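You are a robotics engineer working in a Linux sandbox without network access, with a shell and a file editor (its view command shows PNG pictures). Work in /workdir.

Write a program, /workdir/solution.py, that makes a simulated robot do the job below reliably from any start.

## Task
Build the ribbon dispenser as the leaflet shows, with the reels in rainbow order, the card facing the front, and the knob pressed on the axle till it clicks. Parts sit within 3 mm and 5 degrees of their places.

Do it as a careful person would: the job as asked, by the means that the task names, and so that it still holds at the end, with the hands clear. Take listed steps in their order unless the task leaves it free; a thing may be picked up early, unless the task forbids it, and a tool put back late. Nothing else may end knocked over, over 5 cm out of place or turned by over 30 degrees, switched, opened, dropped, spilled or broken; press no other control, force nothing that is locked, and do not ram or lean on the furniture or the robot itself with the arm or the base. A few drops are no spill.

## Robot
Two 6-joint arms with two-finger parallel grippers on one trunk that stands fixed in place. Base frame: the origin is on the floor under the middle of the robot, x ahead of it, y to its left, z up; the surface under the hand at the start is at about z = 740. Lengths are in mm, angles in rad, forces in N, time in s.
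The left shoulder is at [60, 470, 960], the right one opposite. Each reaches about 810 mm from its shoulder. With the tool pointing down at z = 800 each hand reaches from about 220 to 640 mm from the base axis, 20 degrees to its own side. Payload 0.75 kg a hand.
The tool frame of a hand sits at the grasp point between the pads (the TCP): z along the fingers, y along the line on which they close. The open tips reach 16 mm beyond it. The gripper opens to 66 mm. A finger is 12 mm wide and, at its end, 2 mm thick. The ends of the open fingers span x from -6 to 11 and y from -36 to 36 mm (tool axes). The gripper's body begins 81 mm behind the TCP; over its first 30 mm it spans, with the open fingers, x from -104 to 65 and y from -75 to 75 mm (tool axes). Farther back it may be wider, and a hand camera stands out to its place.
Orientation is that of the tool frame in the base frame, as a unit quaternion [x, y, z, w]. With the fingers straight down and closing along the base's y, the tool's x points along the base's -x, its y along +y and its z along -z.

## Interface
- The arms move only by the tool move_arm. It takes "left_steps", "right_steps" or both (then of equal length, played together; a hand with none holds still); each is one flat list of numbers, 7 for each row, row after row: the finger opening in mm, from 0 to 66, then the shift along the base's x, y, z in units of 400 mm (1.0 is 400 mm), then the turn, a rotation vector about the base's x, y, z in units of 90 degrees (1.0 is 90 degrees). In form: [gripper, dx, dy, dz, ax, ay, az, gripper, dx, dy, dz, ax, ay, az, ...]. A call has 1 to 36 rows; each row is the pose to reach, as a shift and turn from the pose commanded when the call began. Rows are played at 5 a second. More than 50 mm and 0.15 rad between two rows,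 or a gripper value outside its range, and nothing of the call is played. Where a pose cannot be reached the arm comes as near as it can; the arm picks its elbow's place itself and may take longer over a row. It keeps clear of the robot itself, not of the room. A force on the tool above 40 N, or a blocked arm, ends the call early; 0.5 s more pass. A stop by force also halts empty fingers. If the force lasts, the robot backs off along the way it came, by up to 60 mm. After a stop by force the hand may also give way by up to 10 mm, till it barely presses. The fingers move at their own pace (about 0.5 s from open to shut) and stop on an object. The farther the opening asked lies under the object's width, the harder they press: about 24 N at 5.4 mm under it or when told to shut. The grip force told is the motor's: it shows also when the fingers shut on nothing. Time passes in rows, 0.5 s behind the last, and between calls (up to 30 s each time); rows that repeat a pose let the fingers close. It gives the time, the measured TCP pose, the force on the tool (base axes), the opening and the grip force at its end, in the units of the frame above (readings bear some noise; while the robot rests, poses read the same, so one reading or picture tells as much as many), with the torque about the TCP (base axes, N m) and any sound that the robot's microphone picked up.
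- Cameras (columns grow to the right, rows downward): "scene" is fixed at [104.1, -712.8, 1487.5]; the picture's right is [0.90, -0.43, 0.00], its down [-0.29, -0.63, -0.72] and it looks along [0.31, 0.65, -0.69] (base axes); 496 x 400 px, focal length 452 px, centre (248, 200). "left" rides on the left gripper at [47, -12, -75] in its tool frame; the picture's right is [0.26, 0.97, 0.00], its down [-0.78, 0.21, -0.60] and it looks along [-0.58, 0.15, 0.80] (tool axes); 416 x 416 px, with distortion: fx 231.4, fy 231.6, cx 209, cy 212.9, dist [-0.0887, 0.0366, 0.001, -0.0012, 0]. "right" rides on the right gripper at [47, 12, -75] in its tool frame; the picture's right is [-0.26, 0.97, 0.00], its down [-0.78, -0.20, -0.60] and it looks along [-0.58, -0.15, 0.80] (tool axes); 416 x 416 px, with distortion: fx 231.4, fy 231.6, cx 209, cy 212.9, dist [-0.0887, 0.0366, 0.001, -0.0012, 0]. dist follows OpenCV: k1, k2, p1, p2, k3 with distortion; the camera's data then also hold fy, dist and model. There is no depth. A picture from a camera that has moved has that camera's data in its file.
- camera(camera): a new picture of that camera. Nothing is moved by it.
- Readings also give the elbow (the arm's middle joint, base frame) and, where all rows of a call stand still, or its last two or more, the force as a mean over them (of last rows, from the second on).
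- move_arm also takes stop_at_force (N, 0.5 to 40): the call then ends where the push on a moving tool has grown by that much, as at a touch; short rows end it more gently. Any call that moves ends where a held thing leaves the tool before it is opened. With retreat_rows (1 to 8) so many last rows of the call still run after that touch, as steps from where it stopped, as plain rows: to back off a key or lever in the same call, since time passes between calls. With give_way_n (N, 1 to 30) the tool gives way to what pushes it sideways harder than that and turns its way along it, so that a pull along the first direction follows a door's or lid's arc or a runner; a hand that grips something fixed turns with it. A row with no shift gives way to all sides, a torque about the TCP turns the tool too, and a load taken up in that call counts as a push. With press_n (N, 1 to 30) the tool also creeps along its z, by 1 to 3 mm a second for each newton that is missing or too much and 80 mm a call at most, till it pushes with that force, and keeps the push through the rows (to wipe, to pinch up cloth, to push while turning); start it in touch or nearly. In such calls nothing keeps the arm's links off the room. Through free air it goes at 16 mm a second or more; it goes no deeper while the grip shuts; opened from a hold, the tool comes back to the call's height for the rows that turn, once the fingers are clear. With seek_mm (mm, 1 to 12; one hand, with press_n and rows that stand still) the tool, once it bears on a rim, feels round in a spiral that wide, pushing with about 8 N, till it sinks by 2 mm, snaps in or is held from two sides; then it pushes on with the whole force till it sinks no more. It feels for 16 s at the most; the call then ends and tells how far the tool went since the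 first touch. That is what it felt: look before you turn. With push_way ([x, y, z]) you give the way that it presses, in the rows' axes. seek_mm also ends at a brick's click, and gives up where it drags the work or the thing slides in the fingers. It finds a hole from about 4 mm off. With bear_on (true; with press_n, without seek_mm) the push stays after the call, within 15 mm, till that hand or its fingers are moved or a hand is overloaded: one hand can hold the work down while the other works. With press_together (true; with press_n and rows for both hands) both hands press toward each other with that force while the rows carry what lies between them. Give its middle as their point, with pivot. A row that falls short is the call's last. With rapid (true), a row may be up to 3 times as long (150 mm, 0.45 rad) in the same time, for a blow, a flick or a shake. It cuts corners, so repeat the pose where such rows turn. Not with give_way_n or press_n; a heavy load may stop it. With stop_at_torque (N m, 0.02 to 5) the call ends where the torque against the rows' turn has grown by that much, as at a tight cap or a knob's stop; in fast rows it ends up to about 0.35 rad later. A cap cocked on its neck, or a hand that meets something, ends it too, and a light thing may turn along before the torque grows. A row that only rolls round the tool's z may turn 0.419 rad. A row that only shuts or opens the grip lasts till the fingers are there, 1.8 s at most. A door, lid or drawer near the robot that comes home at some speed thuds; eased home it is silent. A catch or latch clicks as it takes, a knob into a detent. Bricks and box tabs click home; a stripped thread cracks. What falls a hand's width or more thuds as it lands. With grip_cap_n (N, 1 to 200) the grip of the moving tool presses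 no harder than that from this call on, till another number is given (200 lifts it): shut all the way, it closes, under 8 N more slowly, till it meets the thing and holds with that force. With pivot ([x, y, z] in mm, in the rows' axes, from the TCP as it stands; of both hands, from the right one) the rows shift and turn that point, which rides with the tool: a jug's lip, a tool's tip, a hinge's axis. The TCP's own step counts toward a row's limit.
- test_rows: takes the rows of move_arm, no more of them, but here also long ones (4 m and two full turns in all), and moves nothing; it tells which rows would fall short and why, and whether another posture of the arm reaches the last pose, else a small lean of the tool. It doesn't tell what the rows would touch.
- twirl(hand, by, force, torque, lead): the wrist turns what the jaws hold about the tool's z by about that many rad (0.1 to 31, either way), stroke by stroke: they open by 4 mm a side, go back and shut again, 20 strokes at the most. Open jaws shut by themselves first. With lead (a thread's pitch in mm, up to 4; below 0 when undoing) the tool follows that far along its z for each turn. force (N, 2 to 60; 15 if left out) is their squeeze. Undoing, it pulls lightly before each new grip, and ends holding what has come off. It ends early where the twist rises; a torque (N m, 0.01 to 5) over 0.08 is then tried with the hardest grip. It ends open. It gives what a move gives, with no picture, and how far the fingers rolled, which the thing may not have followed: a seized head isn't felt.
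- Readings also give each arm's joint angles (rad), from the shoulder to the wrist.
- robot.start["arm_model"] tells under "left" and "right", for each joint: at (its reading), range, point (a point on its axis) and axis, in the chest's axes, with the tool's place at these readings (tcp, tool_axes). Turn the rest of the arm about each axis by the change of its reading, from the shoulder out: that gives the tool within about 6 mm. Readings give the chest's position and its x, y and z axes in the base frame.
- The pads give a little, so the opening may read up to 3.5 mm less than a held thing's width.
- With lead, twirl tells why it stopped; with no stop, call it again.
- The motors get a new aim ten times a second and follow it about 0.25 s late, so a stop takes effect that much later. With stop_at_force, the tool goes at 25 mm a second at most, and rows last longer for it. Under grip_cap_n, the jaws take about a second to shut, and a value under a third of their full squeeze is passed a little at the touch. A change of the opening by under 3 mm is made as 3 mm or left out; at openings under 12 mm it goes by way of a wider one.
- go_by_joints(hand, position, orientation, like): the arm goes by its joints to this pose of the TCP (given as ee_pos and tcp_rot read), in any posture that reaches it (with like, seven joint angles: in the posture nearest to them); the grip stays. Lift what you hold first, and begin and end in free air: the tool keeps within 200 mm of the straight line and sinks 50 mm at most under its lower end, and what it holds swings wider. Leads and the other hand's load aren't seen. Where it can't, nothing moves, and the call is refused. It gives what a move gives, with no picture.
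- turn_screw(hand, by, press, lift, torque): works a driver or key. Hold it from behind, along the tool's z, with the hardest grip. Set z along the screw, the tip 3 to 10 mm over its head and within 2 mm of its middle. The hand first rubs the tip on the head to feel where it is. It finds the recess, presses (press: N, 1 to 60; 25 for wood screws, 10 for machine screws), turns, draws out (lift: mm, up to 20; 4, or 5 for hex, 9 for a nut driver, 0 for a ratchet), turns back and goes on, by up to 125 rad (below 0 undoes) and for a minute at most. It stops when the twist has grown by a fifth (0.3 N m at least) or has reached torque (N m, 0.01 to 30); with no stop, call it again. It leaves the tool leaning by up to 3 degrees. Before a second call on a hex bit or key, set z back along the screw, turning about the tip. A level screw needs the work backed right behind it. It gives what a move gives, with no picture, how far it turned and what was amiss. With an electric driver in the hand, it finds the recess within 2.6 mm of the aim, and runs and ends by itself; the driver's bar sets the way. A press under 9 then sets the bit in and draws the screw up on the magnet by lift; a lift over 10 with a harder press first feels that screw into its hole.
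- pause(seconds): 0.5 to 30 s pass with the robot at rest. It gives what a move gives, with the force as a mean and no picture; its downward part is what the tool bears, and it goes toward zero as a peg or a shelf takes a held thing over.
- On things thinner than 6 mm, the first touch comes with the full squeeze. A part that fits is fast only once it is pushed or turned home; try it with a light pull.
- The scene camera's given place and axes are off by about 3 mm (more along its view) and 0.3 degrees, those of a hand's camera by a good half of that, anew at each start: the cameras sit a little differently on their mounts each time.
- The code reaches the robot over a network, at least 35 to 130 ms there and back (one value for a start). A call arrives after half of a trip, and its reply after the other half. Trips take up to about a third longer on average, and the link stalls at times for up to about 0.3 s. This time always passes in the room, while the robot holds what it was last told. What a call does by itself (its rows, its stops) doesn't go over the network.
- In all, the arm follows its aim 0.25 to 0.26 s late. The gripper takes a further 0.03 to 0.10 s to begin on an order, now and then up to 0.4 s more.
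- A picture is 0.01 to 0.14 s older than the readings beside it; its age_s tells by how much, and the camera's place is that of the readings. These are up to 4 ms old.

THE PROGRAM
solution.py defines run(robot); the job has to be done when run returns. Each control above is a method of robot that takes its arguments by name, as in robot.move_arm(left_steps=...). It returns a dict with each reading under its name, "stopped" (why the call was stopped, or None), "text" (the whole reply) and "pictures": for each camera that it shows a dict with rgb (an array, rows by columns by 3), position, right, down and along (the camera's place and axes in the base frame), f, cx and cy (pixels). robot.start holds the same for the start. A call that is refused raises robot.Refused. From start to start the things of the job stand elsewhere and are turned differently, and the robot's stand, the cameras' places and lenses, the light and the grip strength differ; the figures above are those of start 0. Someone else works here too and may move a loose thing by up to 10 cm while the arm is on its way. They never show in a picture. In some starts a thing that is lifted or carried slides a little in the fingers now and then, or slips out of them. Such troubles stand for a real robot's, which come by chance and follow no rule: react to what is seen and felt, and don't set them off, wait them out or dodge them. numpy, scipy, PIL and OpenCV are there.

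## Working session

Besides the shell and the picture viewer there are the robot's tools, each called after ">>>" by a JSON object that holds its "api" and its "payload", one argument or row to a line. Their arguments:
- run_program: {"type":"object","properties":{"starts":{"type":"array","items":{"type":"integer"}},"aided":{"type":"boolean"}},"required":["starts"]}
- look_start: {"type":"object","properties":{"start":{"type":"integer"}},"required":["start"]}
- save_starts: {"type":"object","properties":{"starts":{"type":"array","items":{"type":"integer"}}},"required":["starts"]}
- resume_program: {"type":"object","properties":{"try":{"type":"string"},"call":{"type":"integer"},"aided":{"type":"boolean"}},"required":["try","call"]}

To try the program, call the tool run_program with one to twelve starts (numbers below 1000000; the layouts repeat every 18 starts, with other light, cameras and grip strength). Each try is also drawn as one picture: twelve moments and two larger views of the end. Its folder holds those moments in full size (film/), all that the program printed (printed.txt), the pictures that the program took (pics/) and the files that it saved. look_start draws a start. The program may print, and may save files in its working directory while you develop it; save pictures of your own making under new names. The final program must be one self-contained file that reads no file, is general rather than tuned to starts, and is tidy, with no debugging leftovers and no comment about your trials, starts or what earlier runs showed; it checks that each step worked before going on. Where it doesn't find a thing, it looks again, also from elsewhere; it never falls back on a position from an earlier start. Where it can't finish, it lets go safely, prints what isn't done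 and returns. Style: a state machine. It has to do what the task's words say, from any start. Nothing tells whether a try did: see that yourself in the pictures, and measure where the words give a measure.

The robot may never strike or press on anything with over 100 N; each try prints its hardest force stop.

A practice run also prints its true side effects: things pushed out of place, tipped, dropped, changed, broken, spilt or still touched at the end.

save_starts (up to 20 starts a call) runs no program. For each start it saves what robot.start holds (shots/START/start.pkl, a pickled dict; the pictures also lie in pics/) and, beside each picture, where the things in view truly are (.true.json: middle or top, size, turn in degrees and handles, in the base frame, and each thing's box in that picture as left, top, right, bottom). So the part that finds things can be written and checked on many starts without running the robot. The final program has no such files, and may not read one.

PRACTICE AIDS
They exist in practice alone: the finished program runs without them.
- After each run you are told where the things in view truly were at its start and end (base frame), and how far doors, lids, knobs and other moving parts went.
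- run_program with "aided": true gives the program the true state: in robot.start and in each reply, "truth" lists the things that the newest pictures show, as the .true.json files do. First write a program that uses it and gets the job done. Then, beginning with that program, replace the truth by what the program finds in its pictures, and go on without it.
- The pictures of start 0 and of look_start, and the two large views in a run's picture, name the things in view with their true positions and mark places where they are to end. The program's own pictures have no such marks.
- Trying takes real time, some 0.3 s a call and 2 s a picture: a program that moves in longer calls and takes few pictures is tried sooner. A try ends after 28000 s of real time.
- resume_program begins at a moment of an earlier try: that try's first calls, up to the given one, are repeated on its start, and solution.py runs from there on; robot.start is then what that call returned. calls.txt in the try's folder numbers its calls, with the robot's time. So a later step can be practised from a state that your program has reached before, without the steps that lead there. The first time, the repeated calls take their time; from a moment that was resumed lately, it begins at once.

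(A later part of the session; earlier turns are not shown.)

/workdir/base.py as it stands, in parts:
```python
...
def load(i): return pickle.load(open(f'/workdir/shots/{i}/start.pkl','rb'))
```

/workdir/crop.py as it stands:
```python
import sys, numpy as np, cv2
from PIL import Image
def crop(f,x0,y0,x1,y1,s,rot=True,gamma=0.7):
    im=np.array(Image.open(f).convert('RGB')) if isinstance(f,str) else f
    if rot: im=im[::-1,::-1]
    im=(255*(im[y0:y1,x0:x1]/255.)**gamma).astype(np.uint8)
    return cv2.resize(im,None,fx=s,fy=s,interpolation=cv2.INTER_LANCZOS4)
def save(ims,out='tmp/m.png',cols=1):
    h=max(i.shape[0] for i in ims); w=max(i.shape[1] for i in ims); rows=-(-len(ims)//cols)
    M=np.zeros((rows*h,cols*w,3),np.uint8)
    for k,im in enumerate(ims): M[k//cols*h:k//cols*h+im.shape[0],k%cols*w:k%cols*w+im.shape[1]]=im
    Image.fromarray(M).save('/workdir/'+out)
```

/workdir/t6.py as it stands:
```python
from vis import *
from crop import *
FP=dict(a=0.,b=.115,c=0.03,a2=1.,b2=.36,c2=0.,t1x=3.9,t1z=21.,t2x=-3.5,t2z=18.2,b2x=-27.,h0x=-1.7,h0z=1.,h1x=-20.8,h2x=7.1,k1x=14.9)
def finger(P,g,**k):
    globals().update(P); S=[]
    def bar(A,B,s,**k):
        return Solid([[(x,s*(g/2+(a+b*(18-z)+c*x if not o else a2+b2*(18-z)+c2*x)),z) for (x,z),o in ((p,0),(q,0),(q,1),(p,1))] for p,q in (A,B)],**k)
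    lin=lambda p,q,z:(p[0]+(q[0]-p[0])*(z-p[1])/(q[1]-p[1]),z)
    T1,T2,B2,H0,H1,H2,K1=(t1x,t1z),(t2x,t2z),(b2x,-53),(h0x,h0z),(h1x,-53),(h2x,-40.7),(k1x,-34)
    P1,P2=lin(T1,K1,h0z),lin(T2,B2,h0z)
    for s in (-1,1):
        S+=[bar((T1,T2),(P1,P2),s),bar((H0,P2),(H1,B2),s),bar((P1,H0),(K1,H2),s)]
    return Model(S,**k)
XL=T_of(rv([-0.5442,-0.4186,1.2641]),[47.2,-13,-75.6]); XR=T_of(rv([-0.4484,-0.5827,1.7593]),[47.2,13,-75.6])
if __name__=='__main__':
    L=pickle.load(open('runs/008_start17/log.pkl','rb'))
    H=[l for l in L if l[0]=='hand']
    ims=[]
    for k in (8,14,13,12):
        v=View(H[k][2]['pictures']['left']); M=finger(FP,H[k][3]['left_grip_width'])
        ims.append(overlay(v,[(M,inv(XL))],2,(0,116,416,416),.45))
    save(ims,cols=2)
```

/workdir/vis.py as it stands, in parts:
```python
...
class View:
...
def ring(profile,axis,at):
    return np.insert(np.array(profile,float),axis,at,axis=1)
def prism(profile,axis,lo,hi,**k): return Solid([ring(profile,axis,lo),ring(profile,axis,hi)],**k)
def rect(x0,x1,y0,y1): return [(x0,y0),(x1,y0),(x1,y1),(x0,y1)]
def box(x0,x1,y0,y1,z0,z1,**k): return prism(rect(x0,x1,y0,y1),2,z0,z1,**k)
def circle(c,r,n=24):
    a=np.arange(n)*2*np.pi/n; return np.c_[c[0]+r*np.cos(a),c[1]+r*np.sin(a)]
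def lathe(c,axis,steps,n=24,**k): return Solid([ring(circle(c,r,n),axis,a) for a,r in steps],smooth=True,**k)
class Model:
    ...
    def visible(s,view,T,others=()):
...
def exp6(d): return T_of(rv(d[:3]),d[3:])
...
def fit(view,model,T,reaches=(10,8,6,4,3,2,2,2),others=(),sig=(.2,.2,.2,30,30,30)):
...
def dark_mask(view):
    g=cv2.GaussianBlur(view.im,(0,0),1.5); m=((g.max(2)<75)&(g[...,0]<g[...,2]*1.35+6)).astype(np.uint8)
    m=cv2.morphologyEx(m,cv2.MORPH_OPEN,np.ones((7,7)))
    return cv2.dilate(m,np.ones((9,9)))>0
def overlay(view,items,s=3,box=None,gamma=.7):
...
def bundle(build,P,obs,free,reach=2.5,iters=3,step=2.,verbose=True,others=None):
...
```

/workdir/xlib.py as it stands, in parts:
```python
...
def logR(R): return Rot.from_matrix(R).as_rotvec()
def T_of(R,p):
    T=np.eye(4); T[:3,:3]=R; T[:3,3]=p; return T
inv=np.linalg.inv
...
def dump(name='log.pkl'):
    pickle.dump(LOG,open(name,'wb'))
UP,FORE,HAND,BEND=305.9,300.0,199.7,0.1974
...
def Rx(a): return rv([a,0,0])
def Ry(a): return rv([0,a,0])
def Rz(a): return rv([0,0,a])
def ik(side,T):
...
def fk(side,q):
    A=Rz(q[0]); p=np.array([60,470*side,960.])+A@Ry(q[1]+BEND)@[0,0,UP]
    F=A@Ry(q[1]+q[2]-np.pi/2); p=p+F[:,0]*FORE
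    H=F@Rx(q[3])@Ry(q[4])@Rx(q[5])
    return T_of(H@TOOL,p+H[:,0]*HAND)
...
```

View /workdir/tmp/m.png

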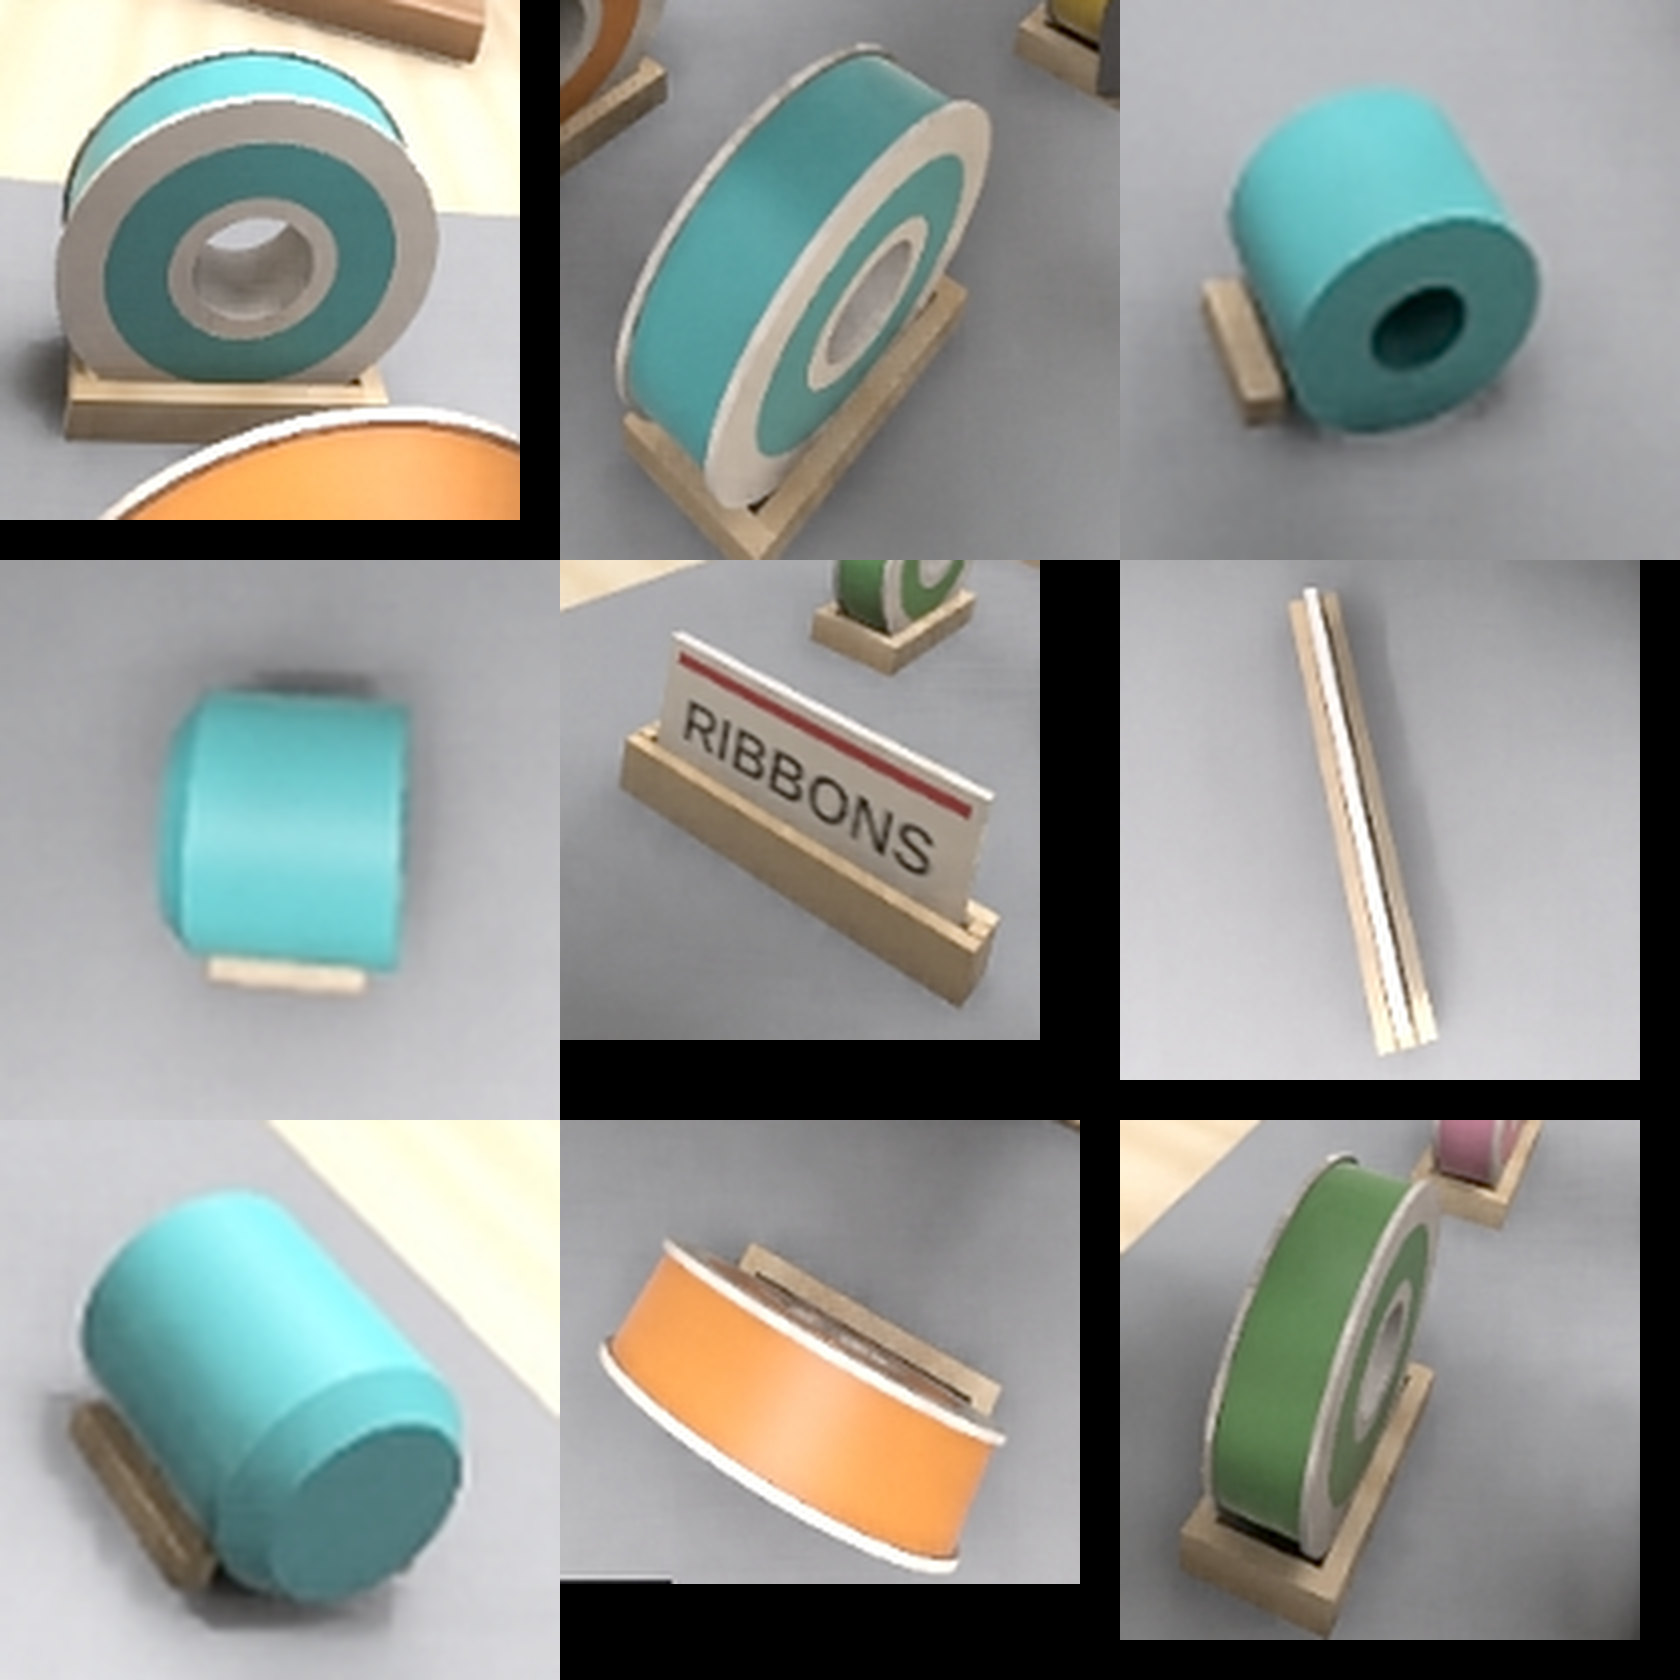

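View /workdir/tmp/m2.png

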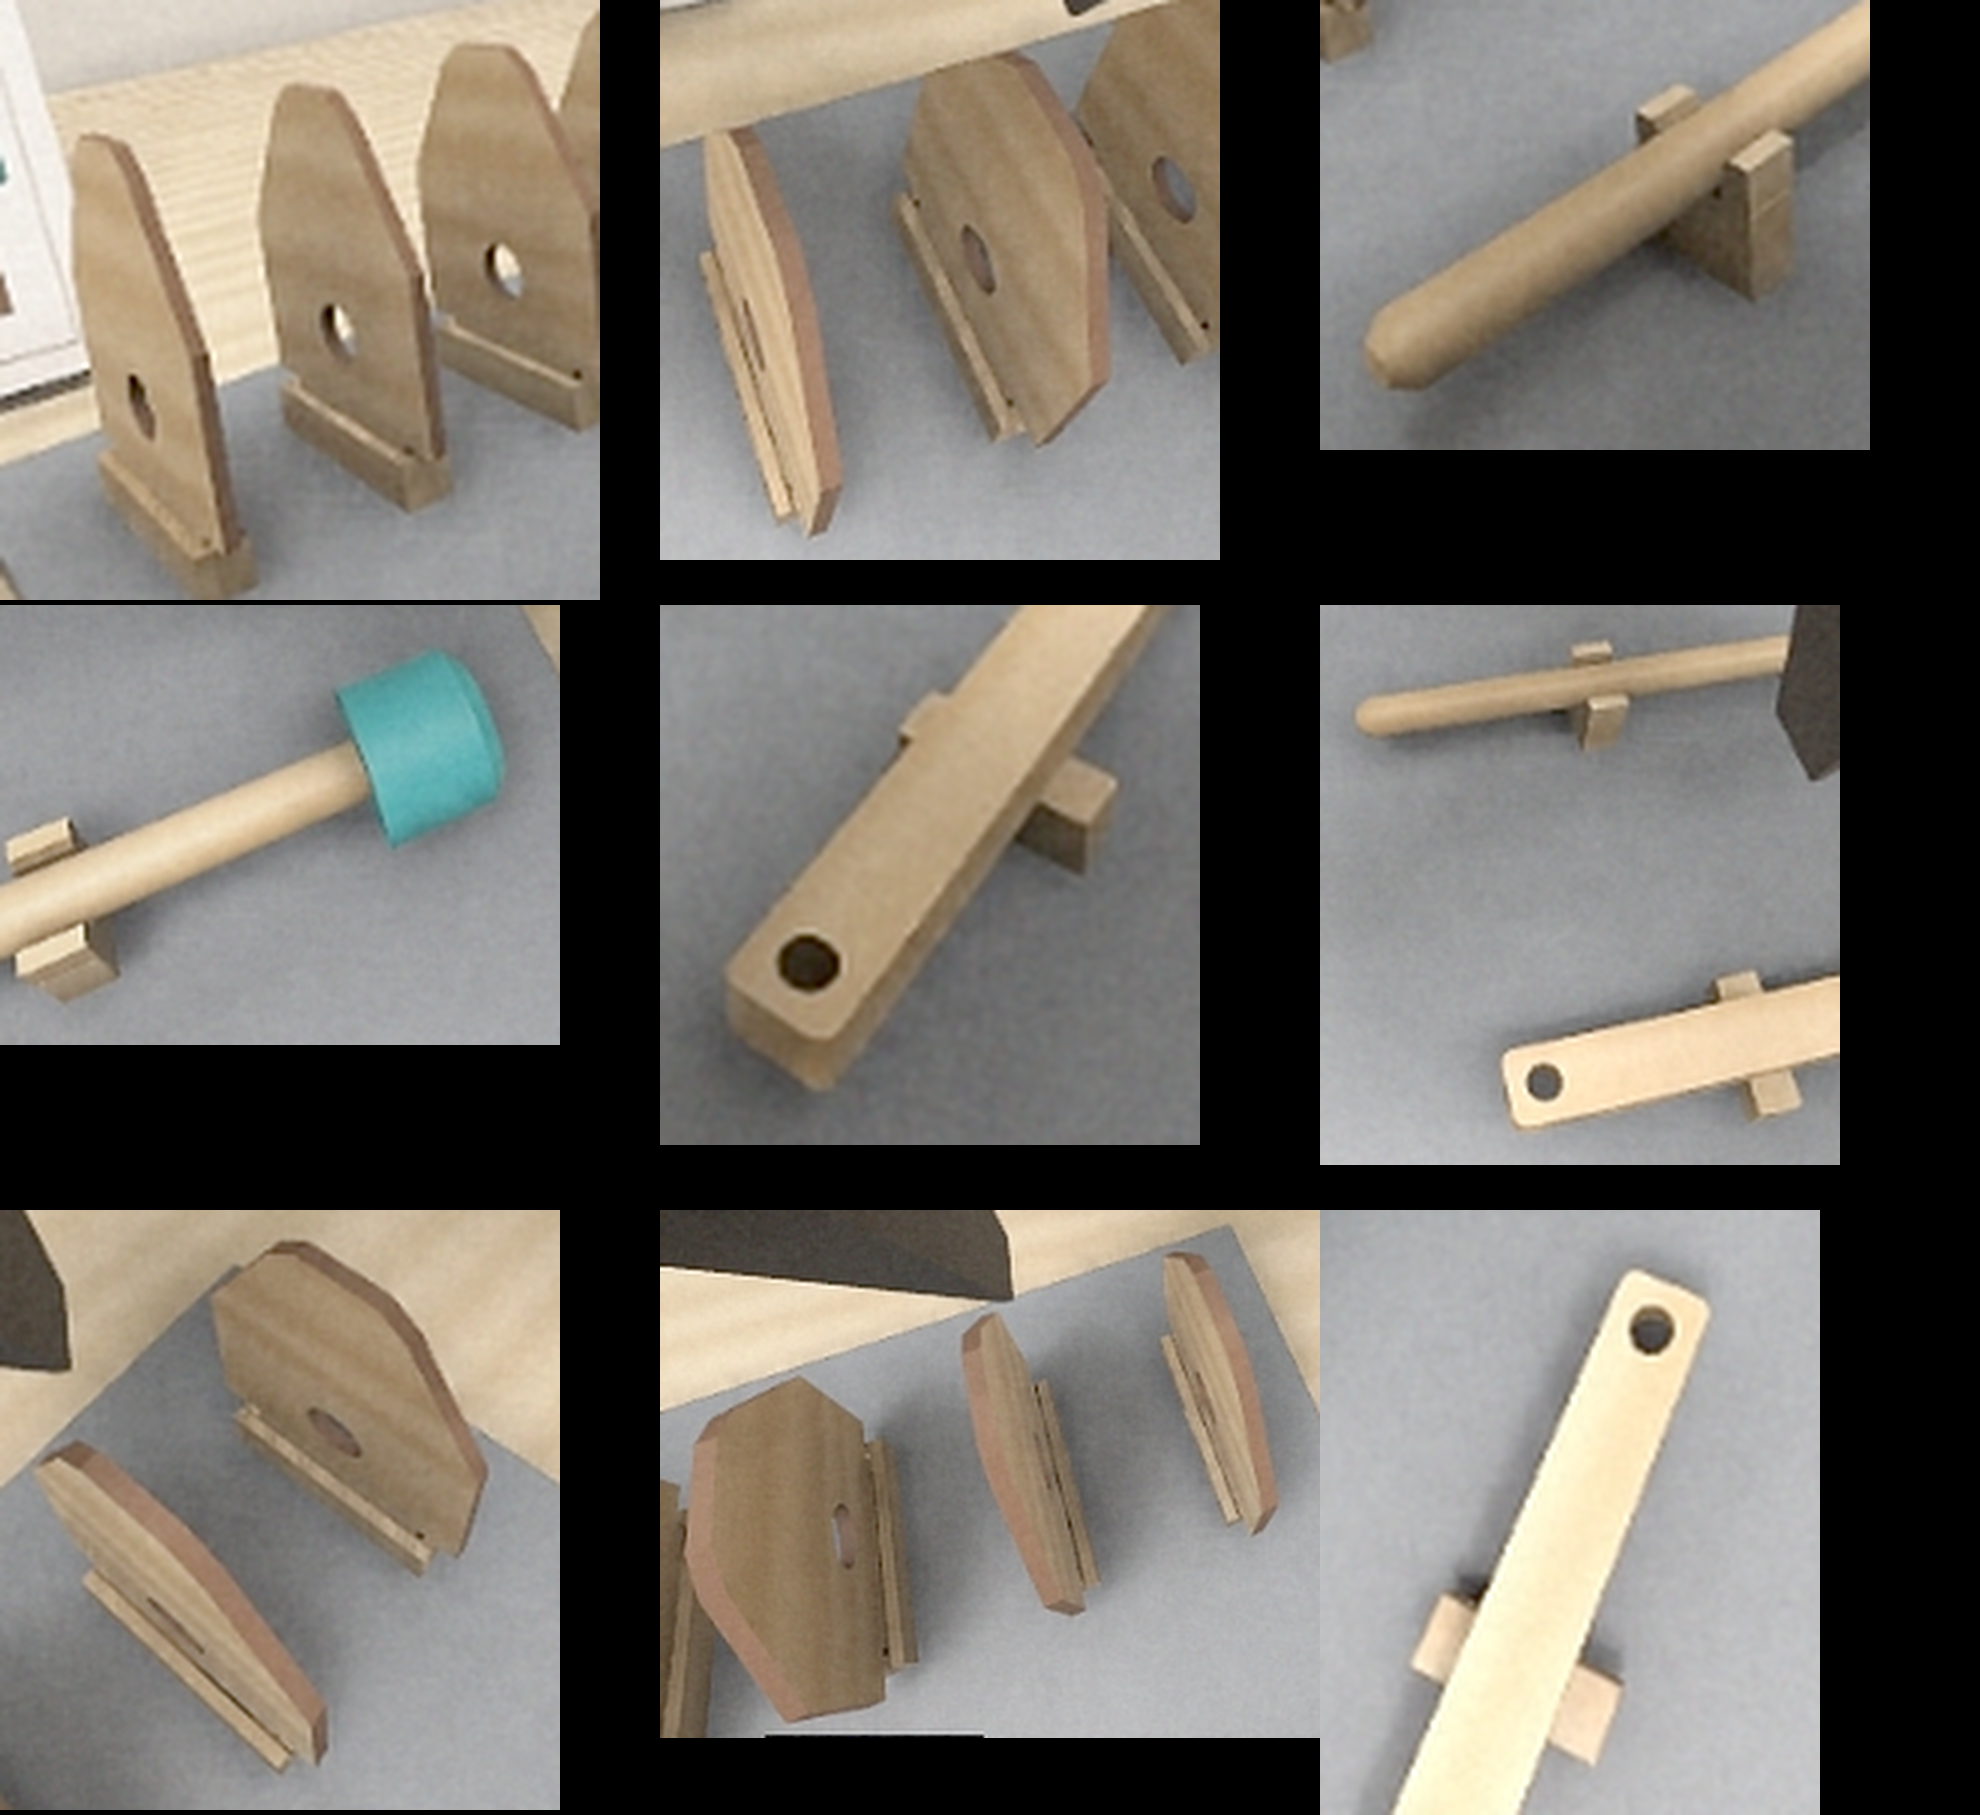

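```bash
cd /workdir && cat > kits.py <<'E'
from vis import *
LP=dict(x0=-180.,x1=95.,y0=-130.,y1=130.,hm=6.,gx=47.5,gy=60.,rz=32.,rr=25.,rw=7.,fw=5.9,rb=24.,l1=19.,l2=11.,l3=8.,hx=22.,hy=11.,hz=14.,
 cx=-133.,cy=61.,cl=28.,ct=.8,cz=35.,chx=4.,chy=31.,chz=16.,cs1=33.,cs2=31.,csy=26.,kx=-130.,ky=-75.,kz=17.,kr=11.,k0=-10.,k1=7.,k2=10.,kr2=8.,kh=4.,kcx=12.,kcy=7.,kcz=10.)
def mv(S,d):
    S.V=S.V+d; S.planes[:,3]+=S.planes[:,:3]@np.array(d,float); return S
def left(P,only=False,**k):
    globals().update(P); S=[];M=[]
    for a in (-1,1):
        for b in (-1.5,-.5,.5,1.5):
            x,y=a*gx,b*gy
            S.append(lathe((x,rz),1,[(y-fw,rb),(y+fw,rb)],32,edges=False))
            for s in (-1,1):
                S.append(lathe((x,rz),1,[(y+s*fw,rr),(y+s*rw,rr)],32,edges=False))
                M+=[(ring(circle((x,rz),r,32),1,y+s*rw),[0,s,0]) for r in (l1,l2,l3,rr)]
                M.append((ring(circle((x,rz),rr,32),1,y+s*fw),[0,-s,0]))
            S.append(box(x-hx,x+hx,y-hy,y+hy,hm,hz,edges=not only))
    if not only:
        S+=[box(x0,x1,y0,y1,0,hm),box(cx-ct,cx+ct,cy-cl,cy+cl,chz,cz),box(cx-chx,cx+chx,cy-chy,cy+chy,hm,chz),lathe((kx,kz),1,[(ky+k0,kr),(ky+k1,kr),(ky+k2,kr2)],32),box(kx-kcx,kx+kcx,ky-kcy,ky+kcy,hm,kcz)]
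        M+=[(ring(rect(cy-csy,cy+csy,cs2,cs1),0,cx-ct),[-1,0,0]),(ring(circle((kx,kz),kh,12),1,ky+k0),[0,-1,0])]
    return Model(S,M,**k)
RP=dict(x0=-215.,x1=45.,y0=-150.,y1=150.,hm=6.,dp=38.,dt=1.5,dw=26.,z1=17.,z2=52.,w3=17.,z3=70.,w4=6.,z4=77.,tw=17.,dh=32.,dr=5.3,hx=21.,hy=5.,hz=15.,
 ax=-90.,az=23.,ar=4.,a0=118.,a1=114.,ar0=2.2,a2=-104.,a3=-118.,a4=-121.,kr=11.,kr2=8.,vy=70.,vw=4.,vx=8.,vz=23.,vc=0.,
 bx=-165.,by=0.,bl=107.,bw=7.,b0=16.,b1=24.,bh=100.,br=3.,ry=65.,rw=4.,rx=14.)
def right(P,only=False,**k):
    globals().update(P); S=[];M=[]
    for j in range(-3,4):
        y=j*dp
        S+=[prism([(-dw,z1),(dw,z1),(dw,z2),(w3,z3),(w4,z4),(-w4,z4),(-w3,z3),(-dw,z2)],1,y-dt,y+dt),box(-hx,hx,y-hy,y+hy,hm,hz)]
        M+=[(ring(circle((0,dh),dr,12),1,y+s*dt),[0,s,0]) for s in (-1,1)]
    if not only:
        S+=[box(x0,x1,y0,y1,0,hm),lathe((ax,az),1,[(a2,ar),(a1,ar),(a0,ar0)],32),lathe((ax,az),1,[(a2,kr),(a3,kr),(a4,kr2)],32),box(bx-bw,bx+bw,by-bl,by+bl,b0,b1)]
        for s in (-1,1):
            S+=[box(ax-vx,ax+vx,vc+s*vy-vw,vc+s*vy+vw,hm,vz),box(bx-rx,bx+rx,by+s*ry-rw,by+s*ry+rw,hm,b0)]
            M.append((ring(circle((bx,by+s*bh),br,12),2,b1),[0,0,1]))
    return Model(S,M,**k)
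def kitpose(tr,name):
    P=np.array([t['centre'] for t in tr if name in t['name']]); y=[t['yaw'] for t in tr if name in t['name']][0]; y=(y+90)%180-90
    return T_of(Rz(np.radians(y)),np.r_[P.mean(0)[:2],740])
def search(v,M,T,n=30,seed=0):
    rng=np.random.default_rng(seed); best=None
    for k in range(n):
        d=np.r_[rng.normal(0,.03,3),rng.normal(0,3,3)]*(k>0)
        T1,r=fit(v,M,exp6(d)@T,(12,9,6,4,3))
        if best is None or r['q']>best[1]['q']: best=(T1,r)
        if r['q']>.72: break
    return best
E
cat > t9.py <<'E'
from kits import *
from crop import *
L=pickle.load(open('runs/008_start17/log.pkl','rb')); tr=json.load(open('shots/17/pics/000_scene.true.json'))['things']
print(len(tr),[t for t in tr if 'reel' not in t['name'] and 'div' not in t['name']])
out={}
for n,b,P,nm in (('left',left,LP,'reel'),('right',right,RP,'divider')):
    K=kitpose(tr,nm); M=b(P,only=n=='left',step=4.); O=[]; print(np.round(K,2))
    for l in L:
        if l[0]=='mat' and l[1]==n:
            v=View(l[2]['pictures'][n]); v.blocked=dark_mask(v); T=inv(v.T)@K
            try:
                T1,r=search(v,M,T,8); print(round(r['q'],2),len(r['i']),end=' | '); O.append([v,T1,l[3],r['q']])
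            except Exception as e: print('x',end=' | ')
    out[n]=O; M=b(P)
    save([overlay(o[0],[(M,o[1])],2,(0,0,416,330)) for o in sorted(O,key=lambda o:-o[3])[:4]],'tmp/m.png' if n=='left' else 'tmp/m2.png',2)
pickle.dump(out,open('tmp/kobs.pkl','wb'))
E
time python3 t9.py
```

```text
16 [{'name': 'ribbon stand', 'centre': [493.0, -130.0, 776.0], 'size': [216.0, 110.0, 72.0], 'yaw': 162.0, 'tilt': 0, 'foot_top_z': [740.0, 811.0], 'box': [216, 167, 314, 247]}]
[[ 1.000e+00 -3.000e-02  0.000e+00  5.375e+02]
 [ 3.000e-02  1.000e+00  0.000e+00  1.745e+02]
 [ 0.000e+00  0.000e+00  1.000e+00  7.400e+02]
 [ 0.000e+00  0.000e+00  0.000e+00  1.000e+00]]
0.83 6 | 0.35 133 | 0.33 156 | 0.36 876 | 0.87 657 | 0.81 356 | 0.41 1078 | 0.71 634 | 0.41 590 | 0.36 539 | 0.74 53 | 0.91 684 | 0.93 402 | 0.53 677 | 0.42 970 | 0.84 471 | 0.54 408 | 0.95 676 | 0.79 334 | 0.55 561 | 0.81 683 | 0.91 734 | 0.92 678 | 0.42 666 | 0.39 607 | 0.66 158 | 0.36 261 | 0.7 327 | [[ 1.0000e+00 -3.0000e-02  0.0000e+00  5.8057e+02]
 [ 3.0000e-02  1.0000e+00  0.0000e+00 -3.7800e+02]
 [ 0.0000e+00  0.0000e+00  1.0000e+00  7.4000e+02]
 [ 0.0000e+00  0.0000e+00  0.0000e+00  1.0000e+00]]
0.28 662 | 0.55 212 | 0.55 250 | 0.45 419 | 0.7 1254 | 0.23 1067 | 0.59 821 | 0.41 316 | 0.19 800 | 0.6 1414 | 0.56 316 | 0.48 392 | 0.55 534 | 0.38 936 | 0.42 480 | 0.4 761 | 0.6 475 | 0.47 324 | 0.53 260 | 0.39 263 | 0.33 1151 | 0.53 241 | 0.35 559 | 0.54 1300 | 0.46 287 | 0.37 691 | 0.43 317 | 0.47 1053 | 
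real	0m15.288s
user	0m26.096s
sys	0m0.815s
```

View /workdir/tmp/m.png

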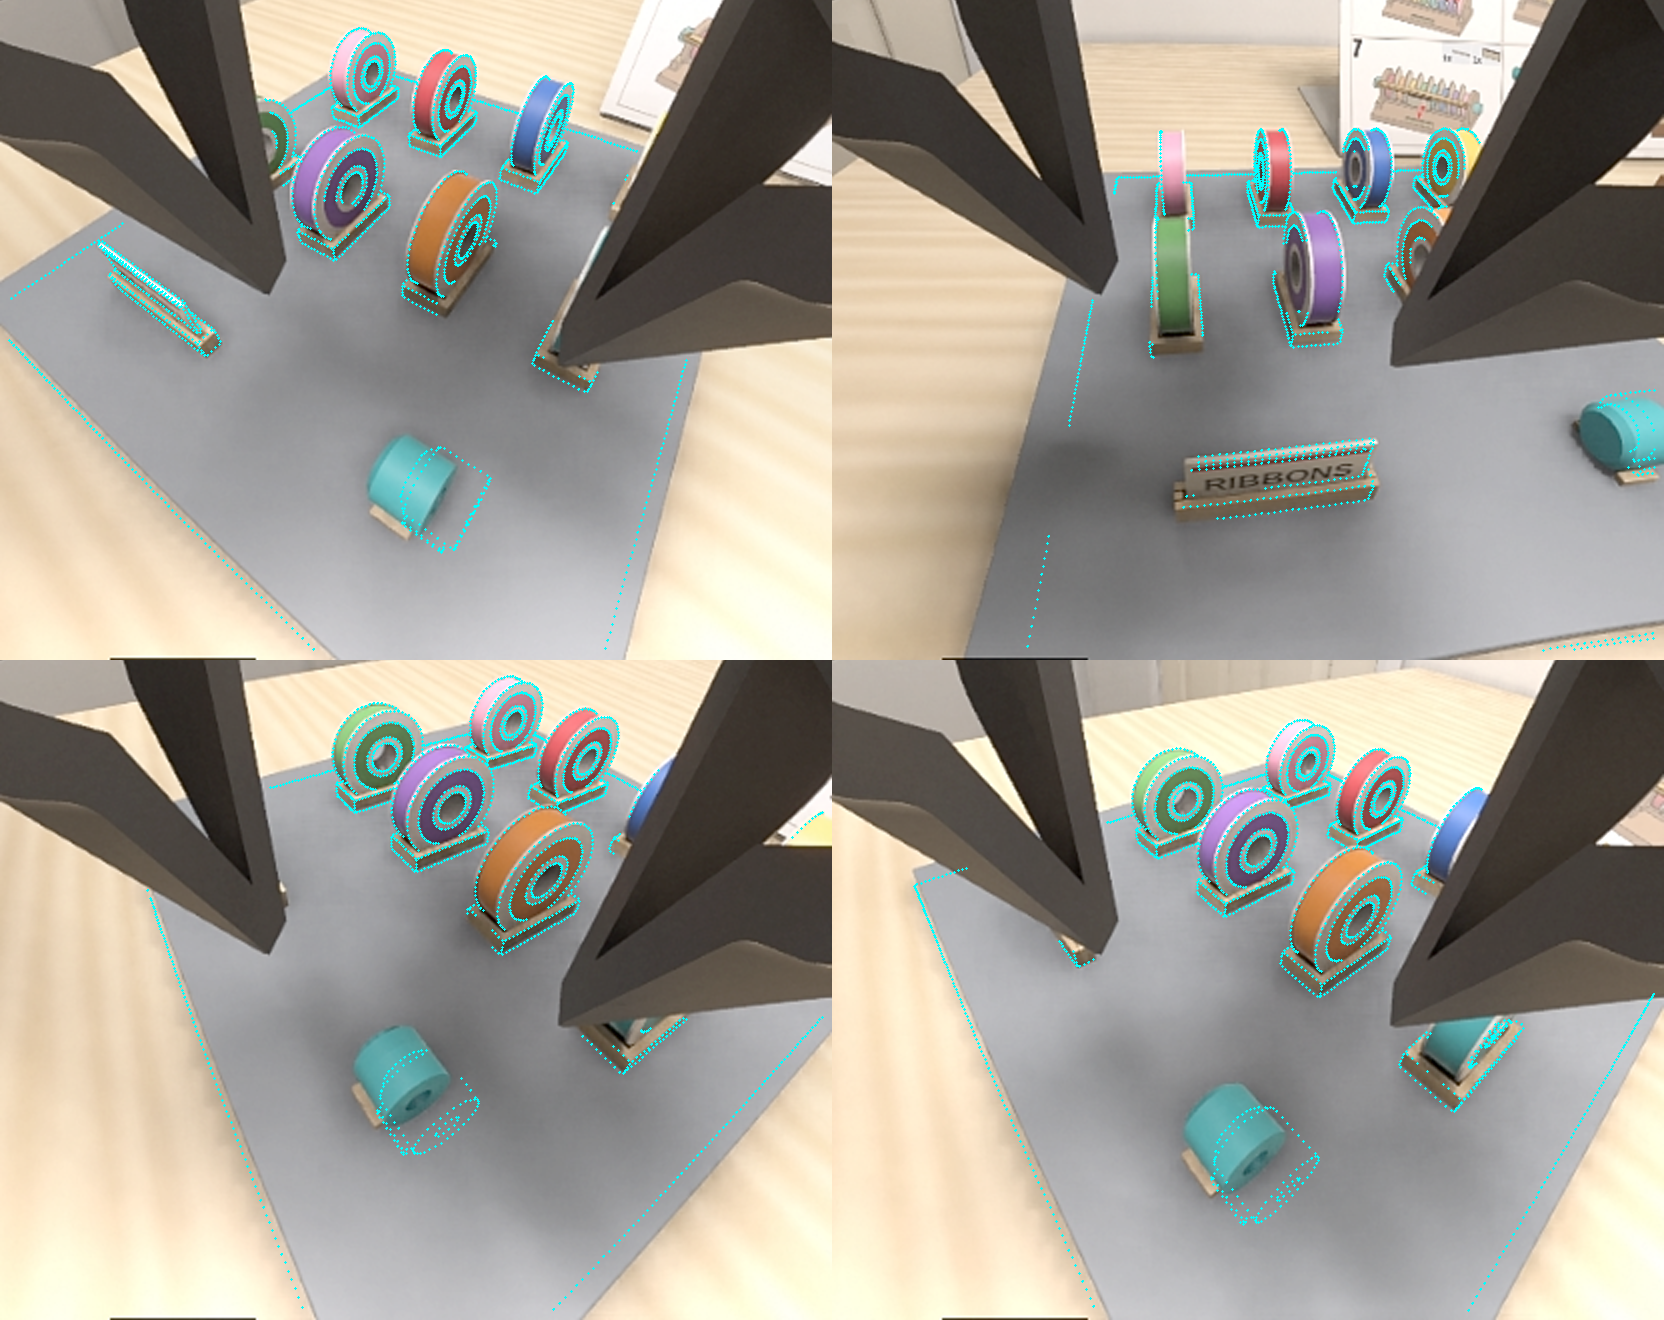

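View /workdir/tmp/m2.png

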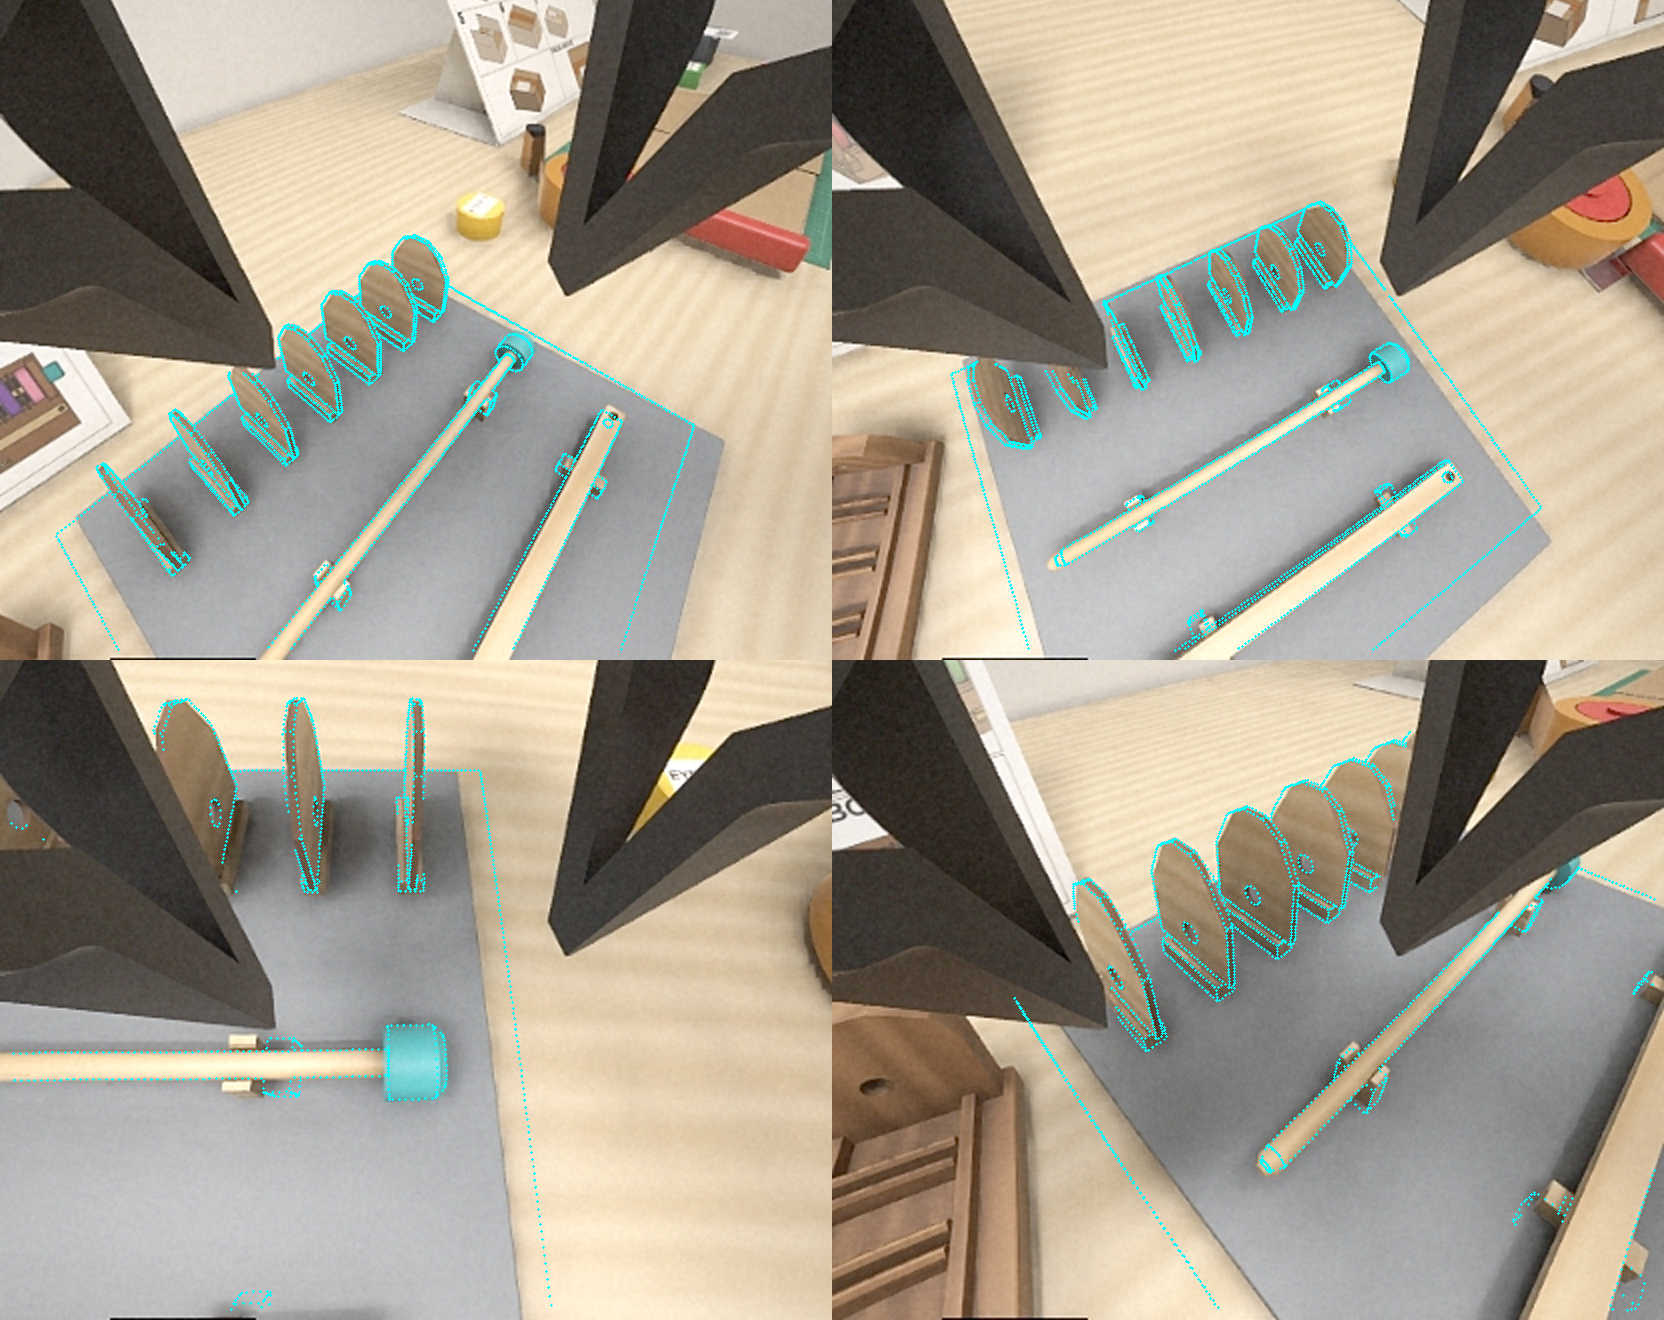

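```bash
cd /workdir && cat > t10.py <<'E'
from kits import *
from crop import *
import os; 
out=pickle.load(open('tmp/kobs.pkl','rb'))
LP.update(x0=-180,y0=-138,y1=140,x1=100,ky=-64,cy=64); RP.update(x0=-232,y0=-140,y1=140,vy=60,ry=60,a0=121,a1=117)
for n,b,P,thr in (('left',left,LP,.78),('right',right,RP,.53)):
    O=[o for o in out[n] if o[3]>thr and (n=='right' or o[3]!=0)]
    M=b(P,step=3); O=[o for o in O if len(M.visible(o[0],o[1]))>400]; print(len(O))
    fixed=('gy','rz','rr','dp','z4','dh','hm','tw') 
    free=[k for k in P if k not in fixed]
    for reach in (7,5,3,2): bundle(b,P,O,free,reach,2,3.,reach==2)
    M=b(P); save([overlay(o[0],[(M,o[1])],2,(0,0,416,330)) for o in O[:4]],'tmp/m.png' if n=='left' else 'tmp/m2.png',2)
pickle.dump((LP,RP,out),open('tmp/kobs2.pkl','wb'))
E
export OMP_NUM_THREADS=1 OPENBLAS_NUM_THREADS=1; time python3 t10.py
```

```text
10
{'x0': -178.75, 'x1': 102.65, 'y0': -135.09, 'y1': 145.4, 'gx': 47.61, 'rw': 7.13, 'fw': 5.93, 'rb': 24.0, 'l1': 19.06, 'l2': 11.0, 'l3': 7.83, 'hx': 21.52, 'hy': 10.58, 'hz': 13.42, 'cx': -132.53, 'cy': 61.78, 'cl': 27.1, 'ct': 0.01, 'cz': 34.61, 'chx': 2.99, 'chy': 30.1, 'chz': 16.13, 'cs1': 34.6, 'cs2': 31.39, 'csy': 25.65, 'kx': -132.67, 'ky': -64.25, 'kz': 17.32, 'kr': 11.12, 'k0': -10.62, 'k1': 7.07, 'k2': 8.01, 'kr2': 8.41, 'kh': 4.43, 'kcx': 9.51, 'kcy': 6.63, 'kcz': 7.51} q [0.75 0.9  0.93 0.95] weak ['x1', 'rb', 'cx', 'cy', 'cl', 'cz', 'chy', 'chz', 'cs1', 'cs2', 'csy', 'kx', 'ky', 'kz', 'k0', 'k1', 'k2', 'kr2', 'kh', 'kcx', 'kcy', 'kcz']
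7
{'x0': -229.9, 'x1': 50.23, 'y0': -140.11, 'y1': 140.16, 'dt': 1.5, 'dw': 26.04, 'z1': 15.08, 'z2': 48.79, 'w3': 13.25, 'z3': 70.97, 'w4': 7.01, 'dr': 5.79, 'hx': 21.35, 'hy': 4.49, 'hz': 15.26, 'ax': -90.69, 'az': 23.25, 'ar': 3.71, 'a0': 120.72, 'a1': 117.93, 'ar0': 0.68, 'a2': -102.88, 'a3': -118.49, 'a4': -121.13, 'kr': 10.77, 'kr2': 7.15, 'vy': 61.03, 'vw': 3.7, 'vx': 6.87, 'vz': 23.54, 'vc': 0.9, 'bx': -164.95, 'by': -0.02, 'bl': 105.91, 'bw': 6.06, 'b0': 15.83, 'b1': 23.83, 'bh': 100.04, 'br': 2.77, 'ry': 59.96, 'rw': 3.83, 'rx': 11.86} q [0.87 0.88 0.9  0.93] weak ['x0', 'x1', 'y0', 'y1', 'z1', 'z2', 'w3', 'z3', 'w4', 'dr', 'hx', 'hz', 'ax', 'az', 'a0', 'a1', 'ar0', 'a2', 'a3', 'a4', 'kr', 'kr2', 'vy', 'vw', 'vx', 'vz', 'vc', 'bx', 'by', 'bl', 'b0', 'b1', 'bh', 'br', 'ry', 'rw', 'rx']
real	0m36.465s
user	0m35.824s
sys	0m0.628s
```

```bash
cd /workdir && cat > t11.py <<'E'
from kits import *
from t6 import XL,XR
from scipy.optimize import least_squares
np.set_printoptions(suppress=True,linewidth=200,precision=2)
LP,RP,out=pickle.load(open('tmp/kobs2.pkl','rb')); tr=json.load(open('shots/17/pics/000_scene.true.json'))['things']
def readT(r,n): return T_of(Rot.from_quat(r[n+'_tcp_rot']).as_matrix(),r[n+'_ee_pos'])
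def torques(side,q):
    A=Rz(q[0]); e=A@Ry(q[1]+BEND)@[0,0,UP]; F=A@Ry(q[1]+q[2]-np.pi/2); w=e+F[:,0]*FORE; G=F@Rx(q[3]); H=G@Ry(q[4])@Rx(q[5])
    ms=[(.8,e*.6),(.7,(e+w)/2),(1.0,w+H[:,0]*80)]
    def tq(ax,o,ms): return sum(np.cross(p-o,[0,0,-m*9.81e-3])@ax for m,p in ms)
    return np.array([0,tq(A[:,1],0,ms),tq(A[:,1],e,ms[1:]),tq(F[:,0],w,ms[2:]),tq(G[:,1],w,ms[2:]),0])
def model(x,side,q,X): return fk(side,q+x[:6]+x[6:12]*torques(side,q))@X@exp6(x[12:18])
def err(A,B):
    E=inv(A)@B; return np.r_[logR(E[:3,:3])*150,E[:3,3]]
if __name__=='__main__':
  for n,side,b,P,nm,X,dX in (('left',1,left,LP,'reel',XL,[1.35,.36,-5]),('right',-1,right,RP,'divider',XR,[.07,.62,-4.3])):
    K=kitpose(tr,nm); X=X.copy(); X[:3,3]+=dX; M=b(P,step=3); O=out[n]; Q=[ik(side,readT(o[2],n))[0] for o in O]
    x=np.zeros(21)
    for rnd in range(3):
        G=[]
        for o,q in zip(O,Q):
            if rnd: o[1]=inv(model(x,side,q,X))@K@exp6(np.r_[0,0,x[18:],0])
            try: o[1],r=fit(o[0],M,o[1],(7,5,3,2,2)); o[3]=r['q']
            except Exception: continue
            if r['q']>.75 and len(r['i'])>300: G.append((q,o[1]))
        sig=np.r_[[.05]*6,[.03]*6,[.003]*3,[1.]*3,.01,1,1]
        f=lambda x:np.r_[np.concatenate([err(model(x,side,q,X),K@exp6(np.r_[0,0,x[18:],0])@inv(T)) for q,T in G]),x/sig*.3]
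        r=least_squares(f,x,loss='soft_l1',x_scale=sig); x=r.x
        print(n,len(G),'rms',r.fun[:-21].reshape(-1,6).std(0),'raw',f(x*0)[:-21].reshape(-1,6).std(0)); 
    print('off',x[:6]*1e3,'comp',x[6:12]*1e3,'X',x[12:15]*1e3,x[15:18],x[18:]); print(np.array([o[3] for o in O])); print(np.array([torques(side,q) for q in Q]).std(0))
  pickle.dump((LP,RP,out),open('tmp/kobs3.pkl','wb'))
E
export OMP_NUM_THREADS=1 OPENBLAS_NUM_THREADS=1; time python3 t11.py
```

```text
left 12 rms [0.24 0.32 0.2  0.63 0.47 0.46] raw [7.48 3.46 2.65 2.17 2.96 1.12]
left 27 rms [0.37 0.62 0.4  0.79 0.81 0.43] raw [8.62 4.41 4.54 2.77 2.52 2.03]
left 27 rms [0.29 0.61 0.4  0.81 0.77 0.4 ] raw [8.65 4.44 4.54 2.69 2.45 2.03]
off [-22.21   1.29   3.71  71.3   30.05 -23.39] comp [-0.    0.37 -2.01  1.79  0.76 -0.  ] X [0.21 4.29 2.73] [ 0.35 -3.42  2.19] [-0.01 -5.09  2.58]
[0.85 0.88 0.9  0.91 0.91 0.82 0.95 0.92 0.91 0.9  0.89 0.93 0.93 0.91 0.89 0.89 0.88 0.95 0.88 0.84 0.94 0.94 0.95 0.93 0.91 0.91 0.88 0.83]
[0.   1.37 0.4  0.24 0.16 0.  ]
right 16 rms [0.26 0.3  0.2  0.39 0.45 0.36] raw [5.18 3.21 3.64 2.33 2.84 1.35]
right 26 rms [0.3  0.28 0.25 0.35 0.46 0.39] raw [5.55 3.95 3.36 2.64 3.04 1.58]
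right 26 rms [0.3  0.28 0.25 0.35 0.46 0.39] raw [5.55 3.95 3.36 2.64 3.04 1.58]
off [ 22.     7.25  -9.03 -57.67  19.5  -22.75] comp [ 0.   -0.48  1.89 -0.29 -3.81  0.  ] X [-0.87 -0.97 -0.79] [-0.03 -2.99  1.41] [ 0.01 -3.34 -0.55]
[0.95 0.97 0.96 0.94 0.93 0.9  0.88 0.91 0.91 0.88 0.91 0.91 0.9  0.88 0.93 0.88 0.93 0.89 0.9  0.94 0.85 0.86 0.83 0.87 0.92 0.91 0.91 0.91]
[0.   1.28 0.4  0.13 0.12 0.  ]
real	0m15.158s
user	0m14.073s
sys	0m0.980s
```

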